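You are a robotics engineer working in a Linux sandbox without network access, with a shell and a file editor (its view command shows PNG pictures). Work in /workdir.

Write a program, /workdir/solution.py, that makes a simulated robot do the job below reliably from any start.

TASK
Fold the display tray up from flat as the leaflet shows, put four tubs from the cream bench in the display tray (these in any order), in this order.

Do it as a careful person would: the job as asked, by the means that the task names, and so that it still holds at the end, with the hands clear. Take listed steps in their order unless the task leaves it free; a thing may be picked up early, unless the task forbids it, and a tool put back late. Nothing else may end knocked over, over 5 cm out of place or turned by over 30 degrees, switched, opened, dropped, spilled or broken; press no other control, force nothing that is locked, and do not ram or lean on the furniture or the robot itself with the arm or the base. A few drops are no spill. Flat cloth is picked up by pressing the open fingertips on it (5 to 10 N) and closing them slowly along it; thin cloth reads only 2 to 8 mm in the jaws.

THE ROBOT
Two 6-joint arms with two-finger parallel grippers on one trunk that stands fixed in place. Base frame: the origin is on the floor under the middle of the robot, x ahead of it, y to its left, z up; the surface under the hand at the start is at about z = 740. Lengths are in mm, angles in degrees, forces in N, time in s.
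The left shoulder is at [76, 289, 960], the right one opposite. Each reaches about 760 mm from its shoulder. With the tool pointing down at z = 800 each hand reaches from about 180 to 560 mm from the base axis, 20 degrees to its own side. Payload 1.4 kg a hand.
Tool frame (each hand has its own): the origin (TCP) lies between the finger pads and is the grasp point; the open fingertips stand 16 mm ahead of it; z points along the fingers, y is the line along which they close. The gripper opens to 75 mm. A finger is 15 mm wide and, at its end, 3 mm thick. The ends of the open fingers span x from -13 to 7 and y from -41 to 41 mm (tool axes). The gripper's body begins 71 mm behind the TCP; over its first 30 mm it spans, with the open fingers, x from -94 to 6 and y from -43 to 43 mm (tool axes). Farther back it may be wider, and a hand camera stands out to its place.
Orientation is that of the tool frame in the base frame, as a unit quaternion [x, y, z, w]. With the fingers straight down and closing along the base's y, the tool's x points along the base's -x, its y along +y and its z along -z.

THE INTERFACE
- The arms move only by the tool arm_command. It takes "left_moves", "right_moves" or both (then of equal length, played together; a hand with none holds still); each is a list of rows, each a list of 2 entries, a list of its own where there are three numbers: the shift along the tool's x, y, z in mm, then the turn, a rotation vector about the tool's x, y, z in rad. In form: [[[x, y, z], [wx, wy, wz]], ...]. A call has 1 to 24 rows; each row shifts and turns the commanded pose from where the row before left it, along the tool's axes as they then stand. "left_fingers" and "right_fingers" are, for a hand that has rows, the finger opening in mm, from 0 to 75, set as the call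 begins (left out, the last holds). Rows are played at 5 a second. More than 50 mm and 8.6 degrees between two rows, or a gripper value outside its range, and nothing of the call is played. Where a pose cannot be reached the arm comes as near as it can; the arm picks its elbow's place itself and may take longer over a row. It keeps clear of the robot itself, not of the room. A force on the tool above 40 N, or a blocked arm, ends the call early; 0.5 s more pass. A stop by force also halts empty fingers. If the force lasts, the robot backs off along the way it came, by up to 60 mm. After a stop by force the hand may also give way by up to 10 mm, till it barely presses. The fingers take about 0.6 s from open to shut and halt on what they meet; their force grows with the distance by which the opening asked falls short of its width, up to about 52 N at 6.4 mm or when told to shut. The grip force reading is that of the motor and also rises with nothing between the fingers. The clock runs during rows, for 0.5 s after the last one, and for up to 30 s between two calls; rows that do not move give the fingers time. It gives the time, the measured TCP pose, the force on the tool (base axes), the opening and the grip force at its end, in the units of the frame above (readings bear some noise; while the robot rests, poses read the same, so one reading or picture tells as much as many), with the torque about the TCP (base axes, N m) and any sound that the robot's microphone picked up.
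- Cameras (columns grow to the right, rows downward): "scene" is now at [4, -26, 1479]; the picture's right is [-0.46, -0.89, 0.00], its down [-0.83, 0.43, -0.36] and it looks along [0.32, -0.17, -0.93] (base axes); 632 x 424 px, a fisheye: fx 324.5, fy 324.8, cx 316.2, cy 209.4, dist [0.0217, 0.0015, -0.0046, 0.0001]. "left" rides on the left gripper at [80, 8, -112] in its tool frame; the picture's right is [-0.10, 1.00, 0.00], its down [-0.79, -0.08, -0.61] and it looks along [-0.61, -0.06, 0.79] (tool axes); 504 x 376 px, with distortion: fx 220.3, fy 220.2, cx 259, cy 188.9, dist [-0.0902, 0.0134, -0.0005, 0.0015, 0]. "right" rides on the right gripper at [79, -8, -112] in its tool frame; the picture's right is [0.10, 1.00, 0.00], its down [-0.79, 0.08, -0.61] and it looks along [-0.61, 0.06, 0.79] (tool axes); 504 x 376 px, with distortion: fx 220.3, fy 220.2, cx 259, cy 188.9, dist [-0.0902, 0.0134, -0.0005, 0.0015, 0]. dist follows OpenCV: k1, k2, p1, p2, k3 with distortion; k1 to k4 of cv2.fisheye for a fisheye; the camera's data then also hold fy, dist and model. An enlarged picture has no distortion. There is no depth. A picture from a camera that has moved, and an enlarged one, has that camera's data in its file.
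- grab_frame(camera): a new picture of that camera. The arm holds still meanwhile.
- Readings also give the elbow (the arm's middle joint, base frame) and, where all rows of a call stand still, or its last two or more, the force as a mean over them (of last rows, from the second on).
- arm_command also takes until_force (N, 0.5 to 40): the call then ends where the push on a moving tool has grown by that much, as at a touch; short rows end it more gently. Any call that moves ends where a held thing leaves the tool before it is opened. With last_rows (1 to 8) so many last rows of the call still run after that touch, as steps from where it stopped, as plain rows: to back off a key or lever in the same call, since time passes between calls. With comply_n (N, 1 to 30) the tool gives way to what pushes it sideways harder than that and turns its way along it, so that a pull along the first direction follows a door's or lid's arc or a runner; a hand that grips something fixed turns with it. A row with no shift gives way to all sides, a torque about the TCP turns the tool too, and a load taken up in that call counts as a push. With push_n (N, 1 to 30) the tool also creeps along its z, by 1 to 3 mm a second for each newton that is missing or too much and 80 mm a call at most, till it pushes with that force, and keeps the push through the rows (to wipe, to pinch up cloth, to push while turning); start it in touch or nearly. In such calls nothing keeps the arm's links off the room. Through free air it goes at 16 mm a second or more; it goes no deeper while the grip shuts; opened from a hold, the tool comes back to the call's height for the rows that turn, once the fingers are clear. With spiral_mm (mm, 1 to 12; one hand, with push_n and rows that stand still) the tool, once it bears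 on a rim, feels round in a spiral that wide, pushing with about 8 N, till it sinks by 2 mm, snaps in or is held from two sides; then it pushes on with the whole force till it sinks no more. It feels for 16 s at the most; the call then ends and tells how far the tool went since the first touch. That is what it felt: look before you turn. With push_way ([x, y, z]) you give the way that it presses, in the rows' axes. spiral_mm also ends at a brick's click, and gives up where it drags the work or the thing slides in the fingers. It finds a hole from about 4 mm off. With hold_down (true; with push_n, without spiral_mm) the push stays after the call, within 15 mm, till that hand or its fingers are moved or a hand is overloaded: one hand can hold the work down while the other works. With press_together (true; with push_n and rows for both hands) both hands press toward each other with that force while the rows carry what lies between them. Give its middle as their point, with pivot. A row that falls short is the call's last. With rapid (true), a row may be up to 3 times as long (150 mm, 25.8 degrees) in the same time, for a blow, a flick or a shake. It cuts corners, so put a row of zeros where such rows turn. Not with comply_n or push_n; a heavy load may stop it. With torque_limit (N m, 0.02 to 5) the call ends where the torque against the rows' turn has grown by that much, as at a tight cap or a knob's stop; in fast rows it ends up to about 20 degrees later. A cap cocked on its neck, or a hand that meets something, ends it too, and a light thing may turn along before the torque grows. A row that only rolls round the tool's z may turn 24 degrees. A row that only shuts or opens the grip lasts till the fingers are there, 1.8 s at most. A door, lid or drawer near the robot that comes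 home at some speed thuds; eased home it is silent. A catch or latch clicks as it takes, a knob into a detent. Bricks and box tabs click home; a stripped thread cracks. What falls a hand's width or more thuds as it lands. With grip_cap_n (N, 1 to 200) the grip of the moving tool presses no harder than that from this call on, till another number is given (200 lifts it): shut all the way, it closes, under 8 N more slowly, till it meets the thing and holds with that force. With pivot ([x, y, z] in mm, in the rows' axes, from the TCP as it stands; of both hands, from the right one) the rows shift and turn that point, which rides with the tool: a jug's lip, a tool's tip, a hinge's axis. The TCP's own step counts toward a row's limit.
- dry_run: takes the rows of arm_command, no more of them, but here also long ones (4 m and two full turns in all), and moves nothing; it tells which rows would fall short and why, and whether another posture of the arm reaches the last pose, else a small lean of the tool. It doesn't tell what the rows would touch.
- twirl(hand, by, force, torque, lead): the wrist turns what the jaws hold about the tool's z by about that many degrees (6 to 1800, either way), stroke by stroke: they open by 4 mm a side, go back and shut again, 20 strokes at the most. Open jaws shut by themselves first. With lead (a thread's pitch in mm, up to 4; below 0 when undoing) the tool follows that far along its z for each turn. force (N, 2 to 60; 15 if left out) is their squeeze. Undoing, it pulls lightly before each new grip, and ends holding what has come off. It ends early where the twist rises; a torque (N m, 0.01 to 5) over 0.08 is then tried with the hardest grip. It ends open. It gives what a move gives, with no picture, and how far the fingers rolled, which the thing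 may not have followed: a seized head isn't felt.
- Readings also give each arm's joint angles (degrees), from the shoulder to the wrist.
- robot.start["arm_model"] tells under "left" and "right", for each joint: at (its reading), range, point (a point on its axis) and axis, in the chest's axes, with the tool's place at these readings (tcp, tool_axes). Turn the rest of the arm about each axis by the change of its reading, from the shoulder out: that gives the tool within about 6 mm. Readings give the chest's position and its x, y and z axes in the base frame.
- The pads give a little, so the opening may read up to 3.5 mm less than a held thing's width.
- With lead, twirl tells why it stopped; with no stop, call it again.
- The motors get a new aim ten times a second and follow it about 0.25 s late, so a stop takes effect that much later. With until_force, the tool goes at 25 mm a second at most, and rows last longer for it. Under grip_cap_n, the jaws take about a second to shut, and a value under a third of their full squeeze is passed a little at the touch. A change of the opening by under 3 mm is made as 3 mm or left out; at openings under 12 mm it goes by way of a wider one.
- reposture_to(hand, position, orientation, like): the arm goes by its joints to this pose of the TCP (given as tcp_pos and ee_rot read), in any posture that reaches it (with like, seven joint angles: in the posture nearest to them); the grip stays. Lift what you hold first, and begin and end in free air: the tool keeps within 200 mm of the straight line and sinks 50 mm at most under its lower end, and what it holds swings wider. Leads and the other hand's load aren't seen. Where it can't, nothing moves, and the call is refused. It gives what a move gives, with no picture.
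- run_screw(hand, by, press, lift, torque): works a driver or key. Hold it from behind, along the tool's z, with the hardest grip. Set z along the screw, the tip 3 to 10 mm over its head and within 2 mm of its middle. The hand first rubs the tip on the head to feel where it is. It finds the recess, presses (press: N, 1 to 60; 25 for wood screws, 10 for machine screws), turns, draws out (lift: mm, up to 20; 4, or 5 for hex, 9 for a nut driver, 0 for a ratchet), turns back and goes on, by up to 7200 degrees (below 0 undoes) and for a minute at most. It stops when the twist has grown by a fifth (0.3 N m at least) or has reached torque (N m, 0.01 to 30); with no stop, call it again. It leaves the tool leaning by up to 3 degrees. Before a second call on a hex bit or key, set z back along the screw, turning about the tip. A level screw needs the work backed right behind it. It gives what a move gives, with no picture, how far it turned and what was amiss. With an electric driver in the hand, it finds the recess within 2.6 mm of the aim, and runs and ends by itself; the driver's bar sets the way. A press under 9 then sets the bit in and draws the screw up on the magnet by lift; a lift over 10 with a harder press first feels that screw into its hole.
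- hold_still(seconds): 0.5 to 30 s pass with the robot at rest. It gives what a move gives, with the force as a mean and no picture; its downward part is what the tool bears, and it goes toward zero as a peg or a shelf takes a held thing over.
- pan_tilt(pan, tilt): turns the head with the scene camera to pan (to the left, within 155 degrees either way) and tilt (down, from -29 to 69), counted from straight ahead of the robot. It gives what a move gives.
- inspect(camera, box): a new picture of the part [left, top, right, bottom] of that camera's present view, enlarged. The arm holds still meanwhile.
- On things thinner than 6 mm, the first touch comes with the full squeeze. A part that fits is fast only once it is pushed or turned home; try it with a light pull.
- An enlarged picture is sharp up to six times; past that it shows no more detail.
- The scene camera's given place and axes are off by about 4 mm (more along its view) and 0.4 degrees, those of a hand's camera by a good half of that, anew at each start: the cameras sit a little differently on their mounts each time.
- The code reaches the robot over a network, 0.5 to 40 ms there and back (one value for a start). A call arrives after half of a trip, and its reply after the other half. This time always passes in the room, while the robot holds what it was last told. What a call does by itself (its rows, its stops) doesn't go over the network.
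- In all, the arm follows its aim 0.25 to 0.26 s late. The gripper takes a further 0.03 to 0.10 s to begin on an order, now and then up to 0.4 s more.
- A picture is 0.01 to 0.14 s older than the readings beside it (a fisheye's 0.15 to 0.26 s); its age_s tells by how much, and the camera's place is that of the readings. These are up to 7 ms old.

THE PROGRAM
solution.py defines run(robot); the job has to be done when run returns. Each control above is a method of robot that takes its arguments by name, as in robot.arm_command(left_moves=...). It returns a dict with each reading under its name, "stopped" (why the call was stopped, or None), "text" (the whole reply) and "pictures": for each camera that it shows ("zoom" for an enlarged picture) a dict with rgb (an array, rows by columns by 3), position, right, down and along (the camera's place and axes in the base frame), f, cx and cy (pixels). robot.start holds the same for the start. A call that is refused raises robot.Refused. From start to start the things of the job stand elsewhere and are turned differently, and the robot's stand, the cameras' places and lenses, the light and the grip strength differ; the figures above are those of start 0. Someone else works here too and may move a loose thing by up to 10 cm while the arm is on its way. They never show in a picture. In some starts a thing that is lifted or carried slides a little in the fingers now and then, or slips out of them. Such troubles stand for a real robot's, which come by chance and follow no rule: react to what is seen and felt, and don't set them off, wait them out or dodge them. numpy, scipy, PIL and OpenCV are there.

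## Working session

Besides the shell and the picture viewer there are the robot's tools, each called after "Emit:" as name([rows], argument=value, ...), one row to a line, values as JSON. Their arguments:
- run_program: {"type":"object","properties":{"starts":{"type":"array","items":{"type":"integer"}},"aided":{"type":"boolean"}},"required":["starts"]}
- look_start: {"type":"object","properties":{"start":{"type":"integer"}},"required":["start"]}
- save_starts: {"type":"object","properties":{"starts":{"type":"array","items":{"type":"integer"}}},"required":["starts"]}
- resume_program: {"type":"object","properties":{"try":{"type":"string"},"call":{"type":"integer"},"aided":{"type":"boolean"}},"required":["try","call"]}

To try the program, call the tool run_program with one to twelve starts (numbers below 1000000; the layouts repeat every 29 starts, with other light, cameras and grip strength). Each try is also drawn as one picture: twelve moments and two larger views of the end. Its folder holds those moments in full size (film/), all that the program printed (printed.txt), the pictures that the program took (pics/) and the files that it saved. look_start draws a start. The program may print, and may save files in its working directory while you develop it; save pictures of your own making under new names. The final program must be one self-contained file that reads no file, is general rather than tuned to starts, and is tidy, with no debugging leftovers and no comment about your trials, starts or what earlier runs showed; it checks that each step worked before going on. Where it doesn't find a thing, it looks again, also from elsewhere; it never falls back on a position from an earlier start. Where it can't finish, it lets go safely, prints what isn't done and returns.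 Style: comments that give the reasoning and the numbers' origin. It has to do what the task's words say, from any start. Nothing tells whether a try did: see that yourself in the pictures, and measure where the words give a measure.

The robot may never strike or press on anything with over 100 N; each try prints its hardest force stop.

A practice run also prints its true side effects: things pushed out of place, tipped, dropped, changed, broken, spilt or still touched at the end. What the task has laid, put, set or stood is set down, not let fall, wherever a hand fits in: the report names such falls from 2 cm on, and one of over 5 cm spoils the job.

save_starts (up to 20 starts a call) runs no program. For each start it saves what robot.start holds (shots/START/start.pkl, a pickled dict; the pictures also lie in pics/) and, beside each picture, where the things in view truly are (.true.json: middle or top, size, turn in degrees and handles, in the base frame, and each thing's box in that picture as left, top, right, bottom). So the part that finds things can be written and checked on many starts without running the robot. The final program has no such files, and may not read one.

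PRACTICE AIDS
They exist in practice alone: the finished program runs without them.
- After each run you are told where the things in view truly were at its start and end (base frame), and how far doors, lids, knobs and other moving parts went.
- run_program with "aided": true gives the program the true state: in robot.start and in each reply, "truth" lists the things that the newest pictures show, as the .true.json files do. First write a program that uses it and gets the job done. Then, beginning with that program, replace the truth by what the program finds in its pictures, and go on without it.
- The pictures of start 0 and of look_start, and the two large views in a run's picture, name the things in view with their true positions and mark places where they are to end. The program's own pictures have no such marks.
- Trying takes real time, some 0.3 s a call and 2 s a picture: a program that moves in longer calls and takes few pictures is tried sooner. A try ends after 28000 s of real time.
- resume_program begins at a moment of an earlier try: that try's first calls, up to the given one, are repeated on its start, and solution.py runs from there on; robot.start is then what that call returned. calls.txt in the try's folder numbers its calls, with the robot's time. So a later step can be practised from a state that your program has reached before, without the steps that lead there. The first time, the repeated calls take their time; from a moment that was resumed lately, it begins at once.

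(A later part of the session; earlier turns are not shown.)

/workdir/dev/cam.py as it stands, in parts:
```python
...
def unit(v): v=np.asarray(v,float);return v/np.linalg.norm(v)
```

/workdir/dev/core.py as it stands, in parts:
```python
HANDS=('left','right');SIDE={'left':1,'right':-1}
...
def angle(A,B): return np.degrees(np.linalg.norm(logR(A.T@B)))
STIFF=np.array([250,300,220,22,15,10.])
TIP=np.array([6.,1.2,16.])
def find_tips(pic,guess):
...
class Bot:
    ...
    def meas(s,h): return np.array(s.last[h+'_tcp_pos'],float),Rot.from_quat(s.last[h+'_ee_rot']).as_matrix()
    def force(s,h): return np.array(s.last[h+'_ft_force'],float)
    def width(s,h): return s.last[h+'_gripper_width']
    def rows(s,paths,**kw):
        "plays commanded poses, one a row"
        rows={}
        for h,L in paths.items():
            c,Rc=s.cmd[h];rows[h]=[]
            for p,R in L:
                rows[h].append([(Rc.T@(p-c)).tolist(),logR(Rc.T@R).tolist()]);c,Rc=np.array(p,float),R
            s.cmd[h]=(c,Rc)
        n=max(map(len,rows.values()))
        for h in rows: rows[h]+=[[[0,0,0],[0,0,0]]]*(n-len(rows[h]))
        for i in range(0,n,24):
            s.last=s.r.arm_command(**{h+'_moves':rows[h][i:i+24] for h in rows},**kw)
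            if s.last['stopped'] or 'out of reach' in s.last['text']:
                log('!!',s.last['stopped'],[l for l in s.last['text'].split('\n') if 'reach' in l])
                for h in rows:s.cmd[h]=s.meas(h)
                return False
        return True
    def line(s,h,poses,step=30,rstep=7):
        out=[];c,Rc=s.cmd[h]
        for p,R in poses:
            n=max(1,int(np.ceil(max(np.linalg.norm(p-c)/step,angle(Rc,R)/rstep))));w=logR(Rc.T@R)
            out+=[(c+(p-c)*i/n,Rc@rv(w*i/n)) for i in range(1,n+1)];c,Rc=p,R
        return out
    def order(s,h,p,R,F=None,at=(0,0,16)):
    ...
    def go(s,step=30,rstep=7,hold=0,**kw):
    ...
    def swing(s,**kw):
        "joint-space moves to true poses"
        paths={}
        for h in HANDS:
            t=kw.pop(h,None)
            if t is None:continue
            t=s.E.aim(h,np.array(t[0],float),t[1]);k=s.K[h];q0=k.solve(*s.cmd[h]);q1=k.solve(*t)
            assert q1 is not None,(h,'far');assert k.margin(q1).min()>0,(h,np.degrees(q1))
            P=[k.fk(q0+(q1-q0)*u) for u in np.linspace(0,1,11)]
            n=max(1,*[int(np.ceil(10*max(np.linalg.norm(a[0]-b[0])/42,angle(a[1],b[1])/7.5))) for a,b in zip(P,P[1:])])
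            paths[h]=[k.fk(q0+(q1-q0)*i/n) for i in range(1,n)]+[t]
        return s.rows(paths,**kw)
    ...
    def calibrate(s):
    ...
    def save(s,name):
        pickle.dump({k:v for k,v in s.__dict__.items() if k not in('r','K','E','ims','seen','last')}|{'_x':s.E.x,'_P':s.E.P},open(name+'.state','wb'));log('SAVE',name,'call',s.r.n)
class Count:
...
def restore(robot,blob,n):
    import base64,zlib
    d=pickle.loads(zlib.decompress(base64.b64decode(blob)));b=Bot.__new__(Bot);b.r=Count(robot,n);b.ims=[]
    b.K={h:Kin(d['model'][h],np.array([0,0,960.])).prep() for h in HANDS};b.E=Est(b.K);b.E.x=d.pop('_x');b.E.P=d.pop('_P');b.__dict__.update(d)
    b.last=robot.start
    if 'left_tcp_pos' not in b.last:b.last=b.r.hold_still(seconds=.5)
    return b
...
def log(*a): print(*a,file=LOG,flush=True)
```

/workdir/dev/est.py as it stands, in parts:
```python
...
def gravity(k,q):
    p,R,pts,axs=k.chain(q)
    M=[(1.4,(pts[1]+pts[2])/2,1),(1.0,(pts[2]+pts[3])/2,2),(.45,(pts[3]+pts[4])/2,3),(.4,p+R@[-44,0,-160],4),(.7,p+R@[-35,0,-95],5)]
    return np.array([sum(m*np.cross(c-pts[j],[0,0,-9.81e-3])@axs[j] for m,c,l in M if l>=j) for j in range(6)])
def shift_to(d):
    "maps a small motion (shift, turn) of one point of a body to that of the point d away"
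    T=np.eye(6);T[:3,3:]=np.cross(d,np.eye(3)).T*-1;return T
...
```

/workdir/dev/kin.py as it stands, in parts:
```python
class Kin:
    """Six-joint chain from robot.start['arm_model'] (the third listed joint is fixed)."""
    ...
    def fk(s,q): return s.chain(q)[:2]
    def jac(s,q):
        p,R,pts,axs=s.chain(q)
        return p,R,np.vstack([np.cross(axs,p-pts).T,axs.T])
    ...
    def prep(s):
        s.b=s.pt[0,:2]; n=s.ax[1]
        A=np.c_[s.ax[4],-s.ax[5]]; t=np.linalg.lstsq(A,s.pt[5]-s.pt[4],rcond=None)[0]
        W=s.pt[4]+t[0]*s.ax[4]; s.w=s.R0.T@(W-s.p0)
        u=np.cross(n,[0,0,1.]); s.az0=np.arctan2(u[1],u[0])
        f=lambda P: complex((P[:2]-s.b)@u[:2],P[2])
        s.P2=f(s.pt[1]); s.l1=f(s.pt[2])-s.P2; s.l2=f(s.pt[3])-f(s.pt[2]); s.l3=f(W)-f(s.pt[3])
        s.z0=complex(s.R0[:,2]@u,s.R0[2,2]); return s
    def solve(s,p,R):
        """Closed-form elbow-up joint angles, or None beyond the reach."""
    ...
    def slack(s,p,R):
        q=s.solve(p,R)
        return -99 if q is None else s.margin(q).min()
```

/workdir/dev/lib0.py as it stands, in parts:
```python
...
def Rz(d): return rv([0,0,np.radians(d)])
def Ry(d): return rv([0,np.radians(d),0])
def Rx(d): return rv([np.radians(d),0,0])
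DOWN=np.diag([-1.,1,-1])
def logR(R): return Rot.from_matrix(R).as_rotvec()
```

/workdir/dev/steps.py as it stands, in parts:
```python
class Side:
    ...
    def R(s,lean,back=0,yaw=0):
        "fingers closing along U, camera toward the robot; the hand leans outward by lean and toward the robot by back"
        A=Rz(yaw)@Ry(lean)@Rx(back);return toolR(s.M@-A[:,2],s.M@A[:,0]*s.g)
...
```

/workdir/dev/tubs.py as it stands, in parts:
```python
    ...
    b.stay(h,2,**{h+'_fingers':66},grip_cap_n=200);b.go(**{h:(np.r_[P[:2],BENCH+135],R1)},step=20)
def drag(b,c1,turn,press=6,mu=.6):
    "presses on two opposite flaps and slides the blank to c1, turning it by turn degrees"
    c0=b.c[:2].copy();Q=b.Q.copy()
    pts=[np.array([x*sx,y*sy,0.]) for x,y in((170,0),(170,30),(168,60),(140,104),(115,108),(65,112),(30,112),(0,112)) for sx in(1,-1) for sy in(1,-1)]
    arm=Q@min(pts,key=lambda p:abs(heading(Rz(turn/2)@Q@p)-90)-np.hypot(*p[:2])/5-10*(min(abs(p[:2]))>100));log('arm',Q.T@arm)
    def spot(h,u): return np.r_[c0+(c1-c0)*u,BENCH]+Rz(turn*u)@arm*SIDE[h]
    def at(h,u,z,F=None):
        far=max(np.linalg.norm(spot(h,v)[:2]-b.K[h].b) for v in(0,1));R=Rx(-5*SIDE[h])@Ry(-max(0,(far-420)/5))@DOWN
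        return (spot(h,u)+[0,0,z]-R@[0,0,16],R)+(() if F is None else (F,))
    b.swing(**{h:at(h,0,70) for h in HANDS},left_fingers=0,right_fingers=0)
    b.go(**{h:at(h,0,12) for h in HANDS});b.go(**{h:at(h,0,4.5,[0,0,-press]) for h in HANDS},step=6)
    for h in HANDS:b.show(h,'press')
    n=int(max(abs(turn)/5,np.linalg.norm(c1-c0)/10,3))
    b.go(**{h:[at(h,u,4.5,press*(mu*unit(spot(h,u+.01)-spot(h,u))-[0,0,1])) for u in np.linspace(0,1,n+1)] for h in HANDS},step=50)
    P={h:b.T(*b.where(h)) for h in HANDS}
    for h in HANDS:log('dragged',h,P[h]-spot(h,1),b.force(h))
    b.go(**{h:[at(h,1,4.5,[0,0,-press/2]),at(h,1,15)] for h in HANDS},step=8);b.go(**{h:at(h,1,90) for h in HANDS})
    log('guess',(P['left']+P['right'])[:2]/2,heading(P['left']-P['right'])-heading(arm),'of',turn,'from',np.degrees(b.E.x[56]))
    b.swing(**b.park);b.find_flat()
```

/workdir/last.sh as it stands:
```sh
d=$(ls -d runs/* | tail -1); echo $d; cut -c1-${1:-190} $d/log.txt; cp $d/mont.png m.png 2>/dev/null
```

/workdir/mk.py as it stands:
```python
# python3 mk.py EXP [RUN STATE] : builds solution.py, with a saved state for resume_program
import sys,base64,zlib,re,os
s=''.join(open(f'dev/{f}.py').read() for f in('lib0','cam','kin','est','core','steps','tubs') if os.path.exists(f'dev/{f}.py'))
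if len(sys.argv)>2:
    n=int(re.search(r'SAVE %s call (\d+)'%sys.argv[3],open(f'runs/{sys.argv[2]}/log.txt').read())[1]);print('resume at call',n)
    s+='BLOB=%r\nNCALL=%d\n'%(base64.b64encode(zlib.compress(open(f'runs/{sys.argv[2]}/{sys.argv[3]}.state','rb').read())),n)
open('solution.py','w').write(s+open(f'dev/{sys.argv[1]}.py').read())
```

Emit:
resume_program(try="023_start3", call=79)

```text
start 3: the program ran to its end; ended at 171 s after 45 calls; force stops 0; side effects: none; picture: runs/025_start3/film.png
truly, at the start (base frame, mm): display tray middle [435.0, -38.0, 741.0], turned 167.0 degrees; tub middle [502.0, 242.0, 780.0], turned -120.0 degrees; display tray inside top [434.0, -42.0, 743.0], turned 167.0 degrees; tub middle [570.0, -294.0, 780.0], turned -97.0 degrees; tub middle [582.0, 367.0, 780.0], turned -109.0 degrees; tub middle [374.0, -246.0, 780.0], turned -115.0 degrees; display tray back wall middle [411.0, -141.0, 741.0], turned to 0.0 degrees (shut 90.0, open 0.0); display tray right back ear middle [293.0, -112.0, 741.0], turned to -0.0 degrees (shut 90.0, open 0.0); display tray right outer wall middle [325.0, -12.0, 741.0], turned to 0.0 degrees (shut 90.0, open 0.0); display tray right wall top middle [299.0, -6.0, 741.0], turned to 0.0 degrees (shut 90.0, open 0.0); display tray left back ear middle [529.0, -168.0, 741.0], turned to 0.0 degrees (shut 90.0, open 0.0); display tray right inner wall middle [273.0, 0.0, 741.0], turned to 0.0 degrees (shut 90.0, open 0.0); display tray left outer wall middle [544.0, -64.0, 741.0], turned to 0.0 degrees (shut 90.0, open 0.0); display tray left wall top middle [571.0, -70.0, 741.0], turned to 0.0 degrees (shut 90.0, open 0.0); display tray front wall middle [459.0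, 65.0, 741.0], turned to 0.0 degrees (shut 90.0, open 0.0); display tray left inner wall middle [597.0, -77.0, 741.0], turned to 0.0 degrees (shut 90.0, open 0.0)
truly, at the end (base frame, mm): display tray middle [453.0, 7.0, 742.0], turned -180.0 degrees; tub middle [403.0, -435.0, 780.0], turned -147.0 degrees; display tray inside top [453.0, 3.0, 743.0], turned -180.0 degrees; tub middle [392.0, 433.0, 780.0], turned -79.0 degrees; tub middle [496.0, -434.0, 780.0], turned -115.0 degrees; tub middle [485.0, 442.0, 780.0], turned -98.0 degrees; display tray right back ear middle [332.0, -98.0, 742.0], turned to 0.1 degrees (shut 90.0, open 0.0); display tray right front ear middle [331.0, 110.0, 742.0], turned to 0.1 degrees (shut 90.0, open 0.0)
truly, parts that move: display tray back wall turns from 90 (shut) to 0 (open) degrees: 0 at the start, -0.1 to 0 on the way, -0 at the end; display tray right back ear turns from 90 (shut) to 0 (open) degrees: -0 at the start, -0 to 0.1 on the way, 0.1 at the end; display tray right outer wall turns from 90 (shut) to 0 (open) degrees: 0 at the start, -0.2 to 0.1 on the way, 0.1 at the end; display tray right wall top turns from 90 (shut) to 0 (open) degrees: 0 at the start, 0 to 0 on the way, -0 at the end; display tray left back ear turns from 90 (shut) to 0 (open) degrees: 0 at the start, 0 to 0.1 on the way, 0.1 at the end; display tray right inner wall turns from 90 (shut) to 0 (open) degrees: 0 at the start, 0 to 0 on the way, -0 at the end; display tray left outer wall turns from 90 (shut) to 0 (open) degrees: 0 at the start, 0 to 0.1 on the way, 0 at the end; display tray left wall top turns from 90 (shut) to 0 (open) degrees: 0 at the start, 0 to 0 on the way, 0 at the end
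```

```bash
cd /workdir && sh last.sh 260
```

```text
runs/025_start3
arm [-115.  108.    0.]
press l tip [-117.9  110.4    7. ] err [-3.  -0.6  6.5] F [-1.3  0.7  2.3] w 0.0  
press r tip [ 112.6 -111.9    5.8] err [ 1.9 -0.1  7.3] F [-4.7 -2.6 12.1] w 0.0  
dragged left [14.7  6.4  6. ] [-5.2  0.6  0.9]
dragged right [7.6 1.8 4.8] [ 5.5 -2.9 11.7]
guess [461.1   4.1] -36.23259527971666 of -35 from -13.810534676051597
flat 83332 (187, 237) [393.7 -13.9 740. ] -21.54582296156074
arm [-115.  108.    0.]
press l tip [-120.   108.3    7.4] err [-3.6 -2.3  6. ] F [-0.1 -0.   2.2] w 0.0  
press r tip [ 114.  -111.2    4.7] err [-0.8 -0.5  5. ] F [-2.5 -4.4  8.8] w 0.0  
dragged left [15.3  1.2  7.2] [-5.3  0.7  1.6]
dragged right [1.  0.8 4.4] [ 6.1 -2.3 11.6]
guess [458.1   1. ] -37.53129900722112 of -35 from -21.54582296156074
flat 82264 (165, 237) [366.7  -7.  740. ] -23.493509230671936
arm [  0. 112.   0.]
press l tip [ -5.  114.    6.1] err [-4.2 -0.8  6.5] F [0.5 0.  1.1] w 0.0  
press r tip [  -3.4 -119.4    3.8] err [-2.  -2.7  2.3] F [-1.6 -3.1  8.4] w 0.0  
dragged left [ 5.5 -4.   6.6] [-5.2  1.4  0.6]
dragged right [-1.2  1.1  6.2] [-6.6 -1.   9.1]
guess [452.2  -1.4] 38.683786297231805 of 40 from -23.493509230671936
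flat 82112 (198, 238) [463.1  11.1 740. ] -1.3076076094059177
arm [ -0. 112.   0.]
press l tip [ -4.9 114.4   6.4] err [-3.5 -0.5  7.2] F [0.7 0.  2.5] w 0.0  
press r tip [  -2.7 -114.5    5.4] err [-0.2  0.6  6.1] F [ 1.7  0.6 11.7] w 0.0  
dragged left [-2.1  4.5  5.4] [6.8 3.  6.9]
dragged right [1.8 1.5 4.8] [ 5.5  2.7 13.1]
guess [449.8   3. ] 2.30051822039961 of 1.3076076094059204 from -1.3076076094059177
flat 81892 (189, 238) [455.8   6.3 740. ] -180.2811107522824
arm [   0. -112.    0.]
press l tip [   4.3 -116.2    6.3] err [ 3.5 -1.3  7. ] F [0.3 0.3 1.9] w 0.0  
press r tip [  2.8 115.7   5.2] err [0.6 0.6 5.8] F [ 2.   2.2 10.1] w 0.0  
dragged left [-1.6  6.   5.8] [8.2 3.1 6.2]
dragged right [ 0.4 -1.8  4.5] [ 4.7  2.6 14.1]
guess [449.4   2.1] 0.7718019953107387 of 0.2811107522824159 from -180.2811107522824
flat 82320 (189, 240) [454.4   5.6 740. ] -179.99476173501475
SAVE poseA call 124
```

```bash
cd /workdir && cat > dev/e12.py <<'E'
REC=[]
def run(robot):
    b=Bot(Count(robot));old=b.rows
    def rows(paths,**kw):
        c0=dict(b.cmd);r=old(paths,**kw)
        for h,L in paths.items():REC.append((h,np.array([b.K[h].solve(*t) for t in [c0[h]]+L]),b.K[h].solve(*b.meas(h)),b.force(h),r,b.last[h+'_joint angles']))
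        pickle.dump((REC,b.model),open('rec.pkl','wb'));return r
    b.rows=rows;b.calibrate()
    rng=np.random.default_rng(0)
    for i in range(14):
        T={}
        for h in HANDS:
            while 1:
                P=np.array([rng.uniform(300,540),SIDE[h]*rng.uniform(100,250),rng.uniform(860,900)]);R=Rx(-SIDE[h]*rng.uniform(0,25))@Ry(-rng.uniform(0,20))@Rz(rng.uniform(-20,20))@DOWN
                if b.K[h].slack(P,R)>8:break
            T[h]=(P,R)
        b.swing(**T)
        for j in range(2):
            d={h:unit(rng.normal(size=3))*[20,15,12] for h in HANDS};b.go(**{h:(T[h][0]+d[h],T[h][1]) for h in HANDS},step=7)
E
python3 mk.py e12
```

```text
(no output)
```

Emit:
run_program(starts=[3,10])

```text
start 3: the program ran to its end; ended at 95 s after 74 calls; force stops 0; side effects: none; picture: runs/026_start3/film.png
truly, at the start (base frame, mm): display tray middle [435.0, -38.0, 741.0], turned 167.0 degrees; tub middle [502.0, 242.0, 780.0], turned -120.0 degrees; display tray inside top [434.0, -42.0, 743.0], turned 167.0 degrees; tub middle [570.0, -294.0, 780.0], turned -97.0 degrees; tub middle [582.0, 367.0, 780.0], turned -109.0 degrees; tub middle [374.0, -246.0, 780.0], turned -115.0 degrees; display tray back wall middle [411.0, -141.0, 741.0], turned to 0.0 degrees (shut 90.0, open 0.0); display tray right back ear middle [293.0, -112.0, 741.0], turned to -0.0 degrees (shut 90.0, open 0.0); display tray right outer wall middle [325.0, -12.0, 741.0], turned to 0.0 degrees (shut 90.0, open 0.0); display tray right wall top middle [299.0, -6.0, 741.0], turned to 0.0 degrees (shut 90.0, open 0.0); display tray left back ear middle [529.0, -168.0, 741.0], turned to 0.0 degrees (shut 90.0, open 0.0); display tray right inner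 wall middle [273.0, 0.0, 741.0], turned to 0.0 degrees (shut 90.0, open 0.0); display tray left outer wall middle [544.0, -64.0, 741.0], turned to 0.0 degrees (shut 90.0, open 0.0); display tray left wall top middle [571.0, -70.0, 741.0], turned to 0.0 degrees (shut 90.0, open 0.0); display tray front wall middle [459.0, 65.0, 741.0], turned to 0.0 degrees (shut 90.0, open 0.0); display tray left inner wall middle [597.0, -77.0, 741.0], turned to 0.0 degrees (shut 90.0, open 0.0)
truly, at the end (base frame, mm): display tray middle [435.0, -38.0, 741.0], turned 167.0 degrees; tub middle [502.0, 242.0, 780.0], turned -120.0 degrees; display tray inside top [434.0, -42.0, 743.0], turned 167.0 degrees; tub middle [570.0, -294.0, 780.0], turned -97.0 degrees; tub middle [582.0, 367.0, 780.0], turned -109.0 degrees; tub middle [374.0, -246.0, 780.0], turned -115.0 degrees; display tray right front ear middle [341.0, 91.0, 741.0], turned to 0.0 degrees (shut 90.0, open 0.0); display tray back wall middle [411.0, -141.0, 741.0], turned to 0.0 degrees (shut 90.0, open 0.0); display tray front wall middle [459.0, 65.0, 741.0], turned to 0.0 degrees (shut 90.0, open 0.0); display tray right back ear middle [293.0, -112.0, 741.0], turned to -0.0 degrees (shut 90.0, open 0.0); display tray right outer wall middle [325.0, -12.0, 741.0], turned to 0.0 degrees (shut 90.0, open 0.0); display tray right wall top middle [299.0, -6.0, 741.0], turned to 0.0 degrees (shut 90.0, open 0.0); display tray right inner wall middle [273.0, 0.0, 741.0], turned to 0.0 degrees (shut 90.0, open 0.0); display tray left back ear middle [529.0, -168.0, 741.0], turned to 0.0 degrees (shut 90.0, open 0.0); display tray left front ear middle [577.0, 35.0, 741.0], turned to 0.0 degrees (shut 90.0, open 0.0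); display tray left outer wall middle [544.0, -64.0, 741.0], turned to 0.0 degrees (shut 90.0, open 0.0)
truly, parts that move: display tray back wall turns from 90 (shut) to 0 (open) degrees: 0 at the start, 0 to 0 on the way, 0 at the end; display tray right back ear turns from 90 (shut) to 0 (open) degrees: -0 at the start, -0 to -0 on the way, -0 at the end; display tray right outer wall turns from 90 (shut) to 0 (open) degrees: 0 at the start, 0 to 0 on the way, 0 at the end; display tray right wall top turns from 90 (shut) to 0 (open) degrees: 0 at the start, 0 to 0 on the way, 0 at the end; display tray left back ear turns from 90 (shut) to 0 (open) degrees: 0 at the start, 0 to 0 on the way, 0 at the end; display tray right inner wall turns from 90 (shut) to 0 (open) degrees: 0 at the start, 0 to 0 on the way, 0 at the end; display tray left outer wall turns from 90 (shut) to 0 (open) degrees: 0 at the start, 0 to 0 on the way, 0 at the end; display tray left wall top turns from 90 (shut) to 0 (open) degrees: 0 at the start, 0 to 0 on the way, 0 at the end

start 10: the program ran to its end; ended at 91 s after 74 calls; force stops 0; side effects: none; picture: runs/026_start10/film.png
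truly, at the start (base frame, mm): display tray middle [474.0, -71.0, 741.0], turned -91.0 degrees; tub middle [500.0, -453.0, 780.0], turned -55.0 degrees; display tray inside top [478.0, -71.0, 743.0], turned -91.0 degrees; tub middle [509.0, 251.0, 780.0], turned -120.0 degrees; tub middle [405.0, 200.0, 780.0], turned -88.0 degrees; tub middle [389.0, -304.0, 780.0], turned -128.0 degrees; display tray right front ear middle [367.0, -190.0, 741.0], turned to 0.0 degrees (shut 90.0, open 0.0); display tray right inner wall middle [470.0, -238.0, 741.0], turned to 0.0 degrees (shut 90.0, open 0.0); display tray right wall top middle [471.0, -211.0, 741.0], turned to 0.0 degrees (shut 90.0, open 0.0)
truly, at the end (base frame, mm): display tray middle [474.0, -71.0, 741.0], turned -91.0 degrees; tub middle [500.0, -453.0, 780.0], turned -55.0 degrees; display tray inside top [478.0, -71.0, 743.0], turned -91.0 degrees; tub middle [509.0, 251.0, 780.0], turned -120.0 degrees; tub middle [405.0, 200.0, 780.0], turned -88.0 degrees; tub middle [389.0, -304.0, 780.0], turned -128.0 degrees; display tray right front ear middle [367.0, -190.0, 741.0], turned to 0.0 degrees (shut 90.0, open 0.0); display tray left front ear middle [372.0, 53.0, 741.0], turned to 0.0 degrees (shut 90.0, open 0.0); display tray right inner wall middle [470.0, -238.0, 741.0], turned to 0.0 degrees (shut 90.0, open 0.0); display tray right wall top middle [471.0, -211.0, 741.0], turned to 0.0 degrees (shut 90.0, open 0.0); display tray left inner wall middle [478.0, 96.0, 741.0], turned to 0.0 degrees (shut 90.0, open 0.0); display tray right outer wall middle [472.0, -184.0, 741.0], turned to 0.0 degrees (shut 90.0, open 0.0); display tray left wall top middle [477.0, 69.0, 741.0], turned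 to 0.0 degrees (shut 90.0, open 0.0); display tray left outer wall middle [476.0, 41.0, 741.0], turned to 0.0 degrees (shut 90.0, open 0.0); display tray front wall middle [368.0, -69.0, 741.0], turned to 0.0 degrees (shut 90.0, open 0.0); display tray right back ear middle [576.0, -195.0, 741.0], turned to 0.0 degrees (shut 90.0, open 0.0)
truly, parts that move: display tray right front ear turns from 90 (shut) to 0 (open) degrees: 0 at the start, 0 to 0 on the way, 0 at the end; display tray right inner wall turns from 90 (shut) to 0 (open) degrees: 0 at the start, 0 to 0 on the way, 0 at the end; display tray right wall top turns from 90 (shut) to 0 (open) degrees: 0 at the start, 0 to 0 on the way, 0 at the end; display tray right outer wall turns from 90 (shut) to 0 (open) degrees: 0 at the start, 0 to 0 on the way, 0 at the end; display tray left front ear turns from 90 (shut) to 0 (open) degrees: 0 at the start, 0 to 0 on the way, 0 at the end; display tray front wall turns from 90 (shut) to 0 (open) degrees: 0 at the start, 0 to 0 on the way, 0 at the end; display tray left outer wall turns from 90 (shut) to 0 (open) degrees: 0 at the start, 0 to 0 on the way, 0 at the end; display tray left wall top turns from 90 (shut) to 0 (open) degrees: 0 at the start, 0 to 0 on the way, 0 at the end
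```

```bash
cd /workdir && cat > t.py <<'E'
exec(''.join(open(f'dev/{f}.py').read() for f in('lib0','cam','kin','est')))
np.set_printoptions(precision=2)
for run in('026_start3','026_start10'):
    REC,m=pickle.load(open(f'runs/{run}/rec.pkl','rb'))
    for h in('left','right'):
        k=Kin(m[h],np.array([0,0,960.])).prep();R=[r for r in REC if r[0]==h];qm0=None;D=[]
        for _,Q,qm,F,ok,ja in R:
            if qm0 is not None:D.append((np.degrees(qm-Q[-1]),np.degrees(qm-qm0),np.degrees(Q[-1]-Q[-2]),gravity(k,qm),np.degrees(qm)))
            qm0=qm
        e,mv,lastd,g,q=map(np.array,zip(*D));print(run,h,len(e))
        for j in range(6):
            s=abs(mv[:,j])>.25;A=np.c_[-np.sign(mv[s,j]),np.ones(s.sum()),g[s,j]];c=np.linalg.lstsq(A,e[s,j],rcond=None)[0]
            A2=np.c_[A,-np.sign(mv[s,j])*abs(g[s,j])];c2=np.linalg.lstsq(A2,e[s,j],rcond=None)[0]
            print(j,s.sum(),c,'res %.2f'%np.std(e[s,j]-A@c),'raw %.2f'%np.std(e[s,j]),'g %.1f %.1f'%(g[s,j].mean(),g[s,j].std()),c2,'%.2f'%np.std(e[s,j]-A2@c2))
        if run=='026_start3' and h=='left':
            for i in range(12,27):print(e[i],mv[i])
E
python3 t.py
```

```text
026_start3 left 51
0 44 [0.1  0.02 0.  ] res 0.11 raw 0.15 g 0.0 0.0 [0.1  0.02 0.   0.  ] 0.11
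1 46 [ 0.3  -0.04  0.  ] res 0.22 raw 0.37 g 8.1 2.4 [ 0.18 -0.01  0.    0.01] 0.21
2 47 [ 0.23 -1.49  0.31] res 0.30 raw 0.39 g 5.1 0.2 [-1.7  -2.55  0.51  0.38] 0.29
3 45 [ 0.54 -0.23  0.9 ] res 0.40 raw 0.69 g 0.3 0.1 [ 0.41 -0.24  0.92  0.43] 0.40
4 34 [ 0.56 -0.18  2.19] res 0.39 raw 0.80 g 0.1 0.1 [ 0.38 -0.21  1.95  1.75] 0.37
5 44 [0.89 0.01 4.55] res 0.43 raw 0.98 g -0.0 0.0 [ 0.99 -0.01  2.83 -7.25] 0.42
[ 0.06  0.35 -0.34  0.79  1.94  0.97] [ -8.9   -5.77   4.13  -0.34 -23.9  -11.71]
[-0.15  0.43 -0.39  0.15  0.47 -0.17] [ 0.38 -3.12  2.4  -0.11 -1.28 -0.54]
[ 0.23 -0.41  0.29 -0.66  0.89  0.8 ] [-1.61  5.74 -7.29  1.38 -0.21 -1.06]
[-0.25  0.06 -0.48  1.54 -1.17  1.24] [  6.84 -32.36  37.91  -4.1   18.54 -21.34]
[-0.04  0.07  0.32 -0.42 -0.36 -0.39] [ 2.18 -1.14 -0.52  0.47  1.42  0.24]
[0.03 0.   0.02 0.77 0.61 0.68] [-4.57  3.47 -2.1  -0.43 -0.49 -3.32]
[ 0.03 -0.3   0.13 -0.44  0.8  -0.79] [-11.18  19.28 -17.81   2.86  -8.13  25.89]
[-0.08 -0.29  0.02  0.61  0.29 -0.7 ] [ 1.47 -0.11  2.25 -1.48 -0.15  1.65]
[ 0.31  0.02  0.07 -0.4   0.97  0.96] [-3.39 -1.    0.01  1.   -0.16 -2.09]
[ 0.21  0.34 -0.25 -0.3   1.05  1.24] [  0.7  -11.11   9.66   3.63  -9.66 -28.15]
[ 0.14  0.16 -0.05  0.41  0.74  0.7 ] [-0.82 -0.39  3.13 -1.75 -0.44 -1.32]
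[ 0.12  0.25  0.19 -0.61  0.56  0.7 ] [-0.09 -0.95 -4.13  4.41 -0.19 -0.08]
[-0.1  -0.51  0.42 -0.89 -0.88 -1.4 ] [ 16.36  15.92 -19.1    3.48   6.94  12.88]
[-0.14  0.25 -0.09  0.26 -0.4  -0.8 ] [ 2.18 -1.62  2.23  0.31  0.84  2.85]
[ 0.15 -0.36  0.54 -0.74  0.25  0.57] [-3.83  3.   -5.37  2.29  0.   -2.79]
026_start3 right 51
0 44 [0.05 0.01 0.  ] res 0.10 raw 0.12 g 0.0 0.0 [0.05 0.01 0.   0.  ] 0.10
1 47 [ 0.35  0.   -0.01] res 0.22 raw 0.42 g 9.3 2.2 [ 0.39  0.   -0.01 -0.  ] 0.22
2 46 [ 0.13 -3.2   0.66] res 0.38 raw 0.44 g 5.2 0.2 [-0.84 -3.3   0.68  0.19] 0.37
3 47 [ 0.69  0.01 -0.16] res 0.42 raw 0.81 g 0.4 0.1 [ 0.65  0.01 -0.17  0.13] 0.42
4 33 [ 0.52 -0.22  2.47] res 0.41 raw 0.79 g 0.1 0.1 [ 0.34 -0.26  2.15  1.74] 0.41
5 42 [ 0.65 -0.11 -0.95] res 0.42 raw 0.78 g -0.0 0.0 [ 0.67 -0.11 -0.87 -0.99] 0.42
026_start10 left 51
0 44 [0.06 0.05 0.  ] res 0.14 raw 0.15 g 0.0 0.0 [0.06 0.05 0.   0.  ] 0.14
1 45 [ 0.27 -0.28  0.04] res 0.22 raw 0.35 g 8.0 2.6 [ 0.31 -0.28  0.04 -0.  ] 0.22
2 47 [ 0.19  3.43 -0.66] res 0.33 raw 0.37 g 5.2 0.2 [-1.49  2.68 -0.52  0.32] 0.32
3 41 [ 0.67  0.3  -0.59] res 0.36 raw 0.74 g 0.4 0.1 [ 0.59  0.26 -0.5   0.21] 0.36
4 37 [ 0.51 -0.3   2.04] res 0.40 raw 0.73 g 0.1 0.1 [ 0.32 -0.35  2.07  1.47] 0.39
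5 45 [0.75 0.09 0.36] res 0.46 raw 0.88 g -0.0 0.0 [  0.97   0.07  -1.68 -13.88] 0.44
026_start10 right 51
0 42 [ 0.11 -0.    0.  ] res 0.11 raw 0.16 g 0.0 0.0 [ 0.11 -0.    0.    0.  ] 0.11
1 45 [ 0.34  0.11 -0.01] res 0.22 raw 0.41 g 9.6 2.1 [-0.12  0.14 -0.01  0.05] 0.19
2 45 [ 0.28 -1.22  0.24] res 0.37 raw 0.47 g 5.1 0.2 [-2.29 -1.55  0.3   0.51] 0.35
3 47 [ 0.73 -0.04  0.58] res 0.51 raw 0.89 g 0.2 0.1 [ 0.57 -0.03  0.56  0.64] 0.51
4 33 [ 0.48 -0.26  3.07] res 0.40 raw 0.78 g 0.1 0.1 [ 0.27 -0.3   2.77  1.93] 0.39
5 44 [ 0.75 -0.03 -4.74] res 0.53 raw 0.93 g -0.0 0.0 [ 0.9   0.   -3.04 -9.48] 0.53
```

```bash
cd /workdir && cat > t.py <<'E'
exec(''.join(open(f'dev/{f}.py').read() for f in('lib0','cam','kin','est')))
np.set_printoptions(precision=2)
ims=[]
for run in('026_start3','026_start10'):
    REC,m=pickle.load(open(f'runs/{run}/rec.pkl','rb'))
    for h in('left','right'):
        k=Kin(m[h],np.array([0,0,960.])).prep();R=[r for r in REC if r[0]==h];qm0=None;D=[]
        for _,Q,qm,F,ok,ja in R:
            if qm0 is not None:D.append((np.degrees(qm-Q[-1]),np.degrees(qm-qm0),np.degrees(Q[-1]-Q[-2]),gravity(k,qm),np.degrees(qm)))
            qm0=qm
        e,mv,lastd,g,q=map(np.array,zip(*D));row=[]
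        for j in range(6):
            im=np.full((220,220,3),255,'u1');sc=[.5,1,1,2,2,2][j];cv2.line(im,(110,0),(110,220),(200,)*3);cv2.line(im,(0,110),(220,110),(200,)*3)
            for a,b in zip(lastd[:,j],e[:,j]):cv2.circle(im,(int(110+np.sign(a)*np.sqrt(abs(a))*45),int(110-b/sc*100)),2,(0,0,200),-1)
            cv2.rectangle(im,(0,0),(219,219),0);row.append(im)
            s=abs(mv[:,j])>.25;A=np.c_[-np.sign(lastd[s,j]),np.ones(s.sum())];r=e[s,j]-A@np.linalg.lstsq(A,e[s,j],rcond=None)[0]
            best=min((np.std(e[s,j]-(B:=np.c_[A,np.sin(np.radians(q[s,j]*n)),np.cos(np.radians(q[s,j]*n))])@np.linalg.lstsq(B,e[s,j],rcond=None)[0]),n) for n in range(1,400))
            print('%.2f>%.2f(%d)'%(r.std(),*best),end='  ')
        print();ims.append(np.hstack(row))
cv2.imwrite('m.png',np.vstack(ims))
E
python3 t.py
```

```text
0.11>0.10(321)  0.22>0.18(318)  0.30>0.26(104)  0.45>0.40(8)  0.53>0.40(3)  0.46>0.38(358)  
0.10>0.09(30)  0.22>0.20(110)  0.39>0.34(133)  0.44>0.39(283)  0.49>0.36(15)  0.42>0.37(8)  
0.14>0.12(50)  0.22>0.19(4)  0.33>0.26(2)  0.36>0.31(200)  0.49>0.39(3)  0.46>0.36(58)  
0.11>0.10(329)  0.22>0.19(62)  0.37>0.33(360)  0.48>0.42(3)  0.39>0.30(2)  0.46>0.37(8)  
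```

View /workdir/m.png

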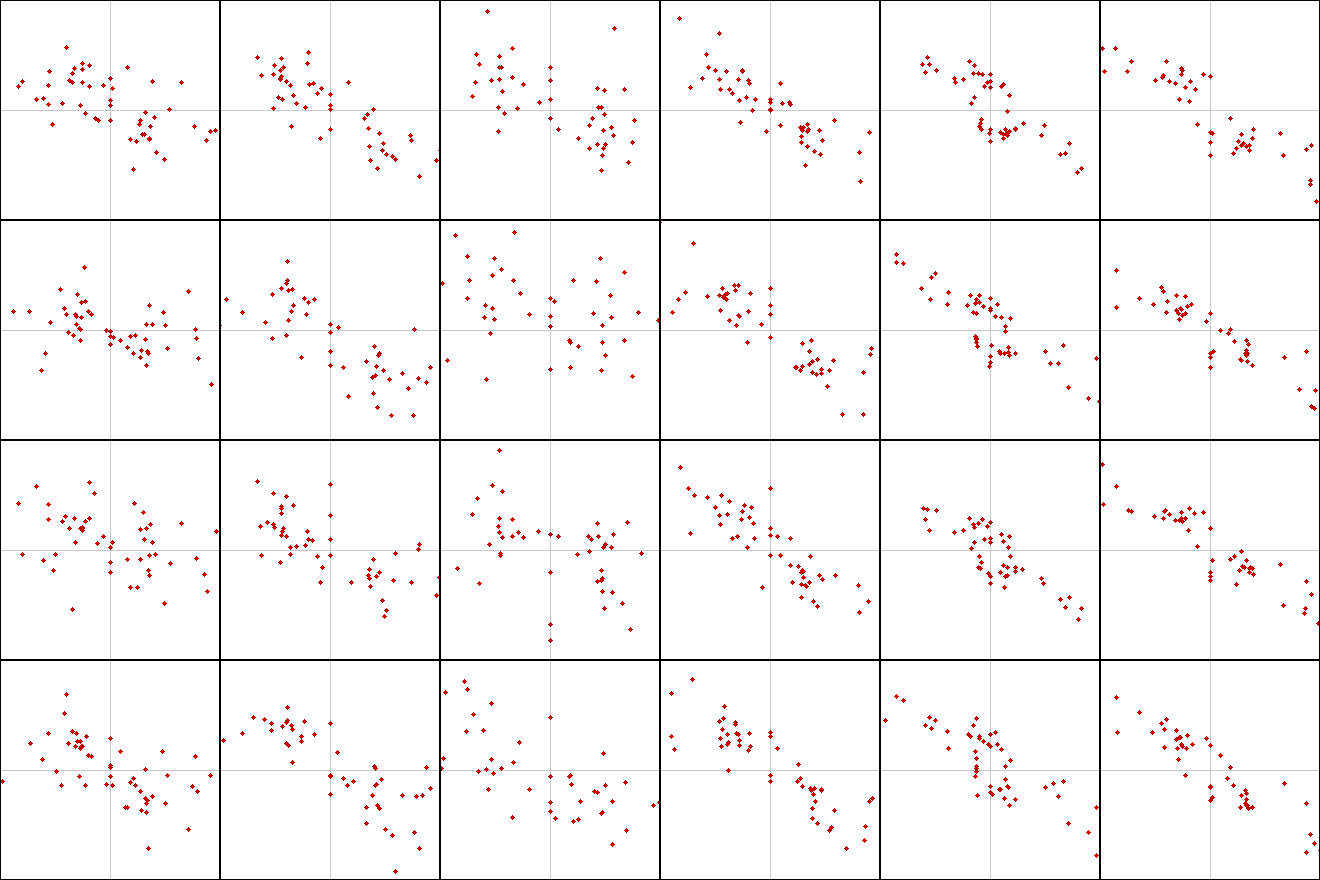

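```bash
cd /workdir && cat > t.py <<'E'
exec(''.join(open(f'dev/{f}.py').read() for f in('lib0','cam','kin','est')))
np.set_printoptions(precision=2)
for run in('026_start3','026_start10'):
    REC,m=pickle.load(open(f'runs/{run}/rec.pkl','rb'))
    for h in('left','right'):
        k=Kin(m[h],np.array([0,0,960.])).prep();R=[r for r in REC if r[0]==h];A=[];y=[];band=np.radians([.12,.3,.25,.6,.6,.7]);p0=k.fk(R[0][1][0])[0];qp=R[0][1][0].copy();JJ=[]
        print('start',p0,[r[4] for r in R].count(False))
        for _,Q,qm,F,ok,ja in R:
            for q in Q: qp=np.clip(qp,q-band,q+band)
            s=(qp-Q[-1])/band;p,Rm,J=k.jac(qm);X=np.linalg.solve(J,shift_to(p-p0));v=Q[-1]-Q[-2]
            A.append(np.c_[np.diag(s),X,np.diag(v),np.diag(gravity(k,qm))[:,1:5]]);y.append(qm-Q[-1]);JJ.append(J)
        A=np.array(A);y=np.array(y);w=1/np.radians([.1,.15,.2,.3,.3,.3])
        for n in(6,12,18,22):
            B=(A[:,:,:n]*w[:,None]).reshape(-1,n);c=np.linalg.lstsq(B,(y*w).ravel(),rcond=None)[0];r=y-A[:,:,:n]@c
            print(run,h,n,np.degrees(r.std(0)),'mm',np.einsum('nij,nj->ni',np.array(JJ)[:,:3],r).std(0),np.degrees(c[:6]),c[6:9],np.degrees(c[9:12]),c[12:18],np.degrees(c[18:]))
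        print('raw mm',np.sqrt((np.einsum('nij,nj->ni',np.array(JJ)[:,:3],y)**2).mean(0)))
E
python3 t.py
```

```text
start [ 262.03  456.75 1002.3 ] 0
026_start3 left 6 [0.11 0.22 0.31 0.38 0.36 0.39] mm [0.96 1.19 0.82] [0.09 0.27 0.22 0.55 0.67 0.86] [] [] [] []
026_start3 left 12 [0.11 0.22 0.3  0.37 0.35 0.4 ] mm [0.95 1.18 0.78] [0.09 0.27 0.22 0.54 0.65 0.87] [-0.51  0.    0.27] [0.08 0.16 0.01] [] []
026_start3 left 18 [0.11 0.2  0.28 0.34 0.24 0.22] mm [1.03 0.93 0.73] [0.08 0.19 0.13 0.42 0.47 0.57] [-0.38  0.03  0.28] [ 0.1   0.13 -0.  ] [-0.01 -0.05 -0.04 -0.1  -0.16 -0.14] []
026_start3 left 22 [0.11 0.2  0.28 0.34 0.23 0.22] mm [0.99 0.9  0.72] [0.08 0.19 0.12 0.43 0.46 0.57] [-0.46  0.01 -0.36] [ 0.03  0.1  -0.01] [-0.01 -0.05 -0.04 -0.09 -0.15 -0.14] [ 0.   -0.02  0.41  0.65]
raw mm [2.35 1.77 1.56]
start [ 362.49 -157.18  953.  ] 0
026_start3 right 6 [0.11 0.22 0.39 0.41 0.32 0.36] mm [1.23 0.84 0.69] [0.04 0.34 0.18 0.69 0.65 0.68] [] [] [] []
026_start3 right 12 [0.1  0.21 0.37 0.39 0.31 0.36] mm [1.19 0.86 0.7 ] [0.05 0.34 0.14 0.68 0.65 0.69] [-0.82 -0.29 -0.33] [-0.08  0.11 -0.02] [] []
026_start3 right 18 [0.1  0.21 0.35 0.35 0.21 0.24] mm [1.02 0.71 0.73] [0.06 0.29 0.05 0.51 0.47 0.44] [-0.76 -0.28 -0.3 ] [-0.08  0.1  -0.03] [ 0.01 -0.03 -0.03 -0.11 -0.15 -0.12] []
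026_start3 right 22 [0.1  0.21 0.35 0.35 0.21 0.24] mm [1.03 0.7  0.75] [0.06 0.28 0.05 0.52 0.45 0.44] [-1.05 -0.31 -0.25] [-0.06  0.11 -0.03] [ 0.   -0.03 -0.03 -0.11 -0.15 -0.12] [ 0.01 -0.02 -0.02  0.32]
raw mm [2.73 1.79 1.96]
start [ 283.    427.01 1009.2 ] 0
026_start10 left 6 [0.15 0.24 0.36 0.39 0.37 0.43] mm [1.37 1.15 0.8 ] [0.07 0.26 0.16 0.69 0.6  0.76] [] [] [] []
026_start10 left 12 [0.15 0.21 0.32 0.36 0.35 0.43] mm [1.4  1.15 0.81] [0.06 0.26 0.18 0.68 0.6  0.77] [-0.58 -0.62  0.16] [-0.05  0.12  0.13] [] []
026_start10 left 18 [0.15 0.18 0.31 0.34 0.21 0.26] mm [1.2  1.03 0.78] [0.04 0.16 0.1  0.59 0.39 0.45] [-0.48 -0.6   0.19] [-0.02  0.09  0.12] [-0.01 -0.06 -0.03 -0.07 -0.17 -0.15] []
026_start10 left 22 [0.14 0.17 0.28 0.34 0.21 0.24] mm [1.29 1.05 0.81] [0.04 0.17 0.14 0.63 0.4  0.43] [ 0.41 -0.57  2.  ] [0.06 0.13 0.07] [-0.01 -0.06 -0.04 -0.07 -0.18 -0.15] [-0.01  0.11 -1.14 -0.5 ]
raw mm [2.58 2.13 1.55]
start [ 232.21 -490.99  978.6 ] 0
026_start10 right 6 [0.11 0.21 0.36 0.48 0.37 0.41] mm [1.39 1.23 1.02] [0.1  0.33 0.28 0.72 0.65 0.85] [] [] [] []
026_start10 right 12 [0.12 0.21 0.36 0.47 0.36 0.41] mm [1.38 1.24 1.02] [0.1  0.33 0.27 0.72 0.63 0.85] [-0.13 -0.3   0.62] [-0.1   0.13  0.03] [] []
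026_start10 right 18 [0.12 0.21 0.36 0.37 0.28 0.23] mm [1.11 1.03 1.03] [0.1  0.32 0.22 0.45 0.45 0.55] [-0.18 -0.24  0.71] [-0.12  0.12  0.01] [-0.   -0.01 -0.02 -0.17 -0.15 -0.14] []
026_start10 right 22 [0.12 0.21 0.35 0.37 0.26 0.23] mm [1.16 1.   1.  ] [0.1  0.31 0.2  0.46 0.41 0.55] [-0.49 -0.21 -0.2 ] [-0.04  0.21  0.02] [-0.   -0.   -0.02 -0.16 -0.14 -0.14] [-0.   -0.05  0.47  1.01]
raw mm [2.55 1.82 1.72]
```

```bash
cd /workdir && python3 - <<'E'
s=open('dev/core.py').read()
old=s[s.index('    def rows(s,paths'):s.index('    def line(s')]
new='''    def rows(s,paths,**kw):
        "plays poses, one a row, each led by the joints' friction in the way they are moving"
        rows={}
        if not hasattr(s,'sent'):s.sent=dict(s.cmd);s.lead={h:np.zeros(6) for h in HANDS}
        for h,L in paths.items():
            k=s.K[h];c,Rc=s.sent[h];rows[h]=[];q0=k.solve(*s.cmd[h])
            for p,R in L:
                s.cmd[h]=(np.array(p,float),R);q=k.solve(p,R)
                if q is not None and q0 is not None:
                    s.lead[h]=np.clip(s.lead[h]+2*(q-q0),-FRICTION,FRICTION);p,R=k.fk(q+s.lead[h])
                rows[h].append([(Rc.T@(p-c)).tolist(),logR(Rc.T@R).tolist()]);c,Rc,q0=np.array(p,float),R,q
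            s.sent[h]=(c,Rc)
        n=max(map(len,rows.values()))
        for h in rows: rows[h]+=[[[0,0,0],[0,0,0]]]*(n-len(rows[h]))
        for i in range(0,n,24):
            s.last=s.r.arm_command(**{h+'_moves':rows[h][i:i+24] for h in rows},**kw)
            if s.last['stopped'] or 'out of reach' in s.last['text']:
                log('!!',s.last['stopped'],[l for l in s.last['text'].split('\\n') if 'reach' in l])
                for h in rows:s.cmd[h]=s.sent[h]=s.meas(h);s.lead[h]=np.zeros(6)
                return False
        return True
'''
s=s.replace(old,new).replace("TIP=np.array","FRICTION=np.radians([.08,.28,.2,.6,.6,.7])\nTIP=np.array")
s=s.replace("step=30,rstep=7","step=30,rstep=5.5").replace("/42,angle(a[1],b[1])/7.5","/38,angle(a[1],b[1])/6").replace("step=50","step=38")
open('dev/core.py','w').write(s)
s=open('dev/tubs.py').read().replace("press=6,mu=.6","press=12,mu=.6").replace("step=50","step=38")
open('dev/tubs.py','w').write(s)
E
cat > dev/e11.py <<'E'
def run(robot):
    b=restore(robot,BLOB,NCALL)
    for c1,turn in(([450,0.],-35),([450,0.],-35),([450,0.],40),([450,0.],None)):
        drag(b,np.array(c1),turn or (-np.degrees(b.E.x[56])+90)%180-90)
    b.save('poseA')
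E
python3 mk.py e11 023_start3 cleared
```

```text
resume at call 79
```

Emit:
resume_program(try="023_start3", call=79)

```text
start 3: the program ran to its end; ended at 164 s after 36 calls; force stops 0; side effects: none; picture: runs/027_start3/film.png
truly, at the start (base frame, mm): display tray middle [435.0, -38.0, 741.0], turned 167.0 degrees; tub middle [502.0, 242.0, 780.0], turned -120.0 degrees; display tray inside top [434.0, -42.0, 743.0], turned 167.0 degrees; tub middle [570.0, -294.0, 780.0], turned -97.0 degrees; tub middle [582.0, 367.0, 780.0], turned -109.0 degrees; tub middle [374.0, -246.0, 780.0], turned -115.0 degrees; display tray back wall middle [411.0, -141.0, 741.0], turned to 0.0 degrees (shut 90.0, open 0.0); display tray right back ear middle [293.0, -112.0, 741.0], turned to -0.0 degrees (shut 90.0, open 0.0); display tray right outer wall middle [325.0, -12.0, 741.0], turned to 0.0 degrees (shut 90.0, open 0.0); display tray right wall top middle [299.0, -6.0, 741.0], turned to 0.0 degrees (shut 90.0, open 0.0); display tray left back ear middle [529.0, -168.0, 741.0], turned to 0.0 degrees (shut 90.0, open 0.0); display tray right inner wall middle [273.0, 0.0, 741.0], turned to 0.0 degrees (shut 90.0, open 0.0); display tray left outer wall middle [544.0, -64.0, 741.0], turned to 0.0 degrees (shut 90.0, open 0.0); display tray left wall top middle [571.0, -70.0, 741.0], turned to 0.0 degrees (shut 90.0, open 0.0); display tray front wall middle [459.0, 65.0, 741.0], turned to 0.0 degrees (shut 90.0, open 0.0); display tray left inner wall middle [597.0, -77.0, 741.0], turned to 0.0 degrees (shut 90.0, open 0.0)
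truly, at the end (base frame, mm): display tray middle [448.0, 1.0, 742.0], turned 179.0 degrees; tub middle [403.0, -435.0, 780.0], turned -147.0 degrees; display tray inside top [448.0, -3.0, 743.0], turned 179.0 degrees; tub middle [392.0, 433.0, 780.0], turned -79.0 degrees; tub middle [496.0, -434.0, 780.0], turned -115.0 degrees; tub middle [485.0, 442.0, 780.0], turned -98.0 degrees; display tray right back ear middle [325.0, -102.0, 742.0], turned to 0.3 degrees (shut 90.0, open 0.0); display tray right front ear middle [328.0, 107.0, 742.0], turned to 0.9 degrees (shut 90.0, open 0.0)
truly, parts that move: display tray back wall turns from 90 (shut) to 0 (open) degrees: 0 at the start, -0.1 to 0 on the way, -0 at the end; display tray right back ear turns from 90 (shut) to 0 (open) degrees: -0 at the start, -0 to 0.3 on the way, 0.3 at the end; display tray right outer wall turns from 90 (shut) to 0 (open) degrees: 0 at the start, -0.4 to 0.1 on the way, 0 at the end; display tray right wall top turns from 90 (shut) to 0 (open) degrees: 0 at the start, 0 to 0 on the way, -0 at the end; display tray left back ear turns from 90 (shut) to 0 (open) degrees: 0 at the start, 0 to 0.3 on the way, 0.3 at the end; display tray right inner wall turns from 90 (shut) to 0 (open) degrees: 0 at the start, 0 to 0 on the way, -0 at the end; display tray left outer wall turns from 90 (shut) to 0 (open) degrees: 0 at the start, 0 to 0.1 on the way, 0.1 at the end; display tray left wall top turns from 90 (shut) to 0 (open) degrees: 0 at the start, 0 to 0 on the way, 0 at the end
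```

```bash
cd /workdir && sh last.sh 260
```

```text
runs/027_start3
arm [-115.  108.    0.]
press l tip [-118.6  112.8    2.9] err [-3.8 -1.3  6.1] F [-0.8  0.6  9.1] w 0.0  
press r tip [ 111.  -110.5    3.7] err [ 4.7  4.9 11. ] F [-1.2 -0.1 22.7] w 0.0  
dragged left [12.5  9.9  2.5] [-7.1 -0.3  2.9]
dragged right [0.2 6.5 2.7] [ 6.6 -4.4 16.2]
guess [456.4   8.2] -37.18589439434996 of -35 from -13.810534676051597
flat 83100 (182, 236) [393.3 -11.8 740. ] -23.68630916001949
arm [-115.  108.    0.]
press l tip [-124.5  111.2    2.7] err [-5.8 -1.7  4.1] F [-0.3 -0.9  3. ] w 0.0  
press r tip [ 112.3 -110.7    3. ] err [-2.9  2.3  8. ] F [-0.7 -1.7 18.4] w 0.0  
dragged left [10.7  3.7  3.8] [-7.3  0.7  3.9]
dragged right [-6.   5.2  3.8] [ 6.6 -3.6 14.2]
guess [452.4   4.5] -38.00007540117029 of -35 from -23.68630916001949
flat 81804 (156, 237) [360.5  -5.4 740. ] -24.893787451212997
arm [ -0. 112.   0.]
press l tip [ -5.4 114.7   3.8] err [-3.9 -2.9  8.7] F [ 4.2  0.1 13.2] w 0.0  
press r tip [  -2.5 -119.4    2.7] err [-0.8  1.8  3.9] F [-0.  -2.5 19.9] w 0.0  
dragged left [13.9 -0.2  4.9] [-2.8  4.1  6.5]
dragged right [-24.5 -11.3   4.3] [-10.1  -4.2  17. ]
guess [444.7  -5.7] 29.925820270757995 of 40 from -24.893787451212997
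flat 82500 (177, 238) [441.8   0.1 740. ] -180.61086470874773
arm [  -0. -112.    0.]
press l tip [   4.5 -115.1    4.1] err [3.4 2.5 9.6] F [-2.4  0.8 14.1] w 0.0  
press r tip [  3.1 113.2   3.1] err [-0.1 -4.5  8.1] F [ 1.3  0.5 20.1] w 0.0  
dragged left [10.   4.3  5.1] [-8.4  1.2  6.7]
dragged right [-3.4 -2.5  4.4] [-8.  -0.3 14.1]
guess [453.3   0.9] -2.717693568947084 of 0.6108647087477266 from -180.61086470874773
flat 82552 (185, 240) [449.1  -0.5 740. ] -1.1709346622704613
SAVE poseA call 115
```

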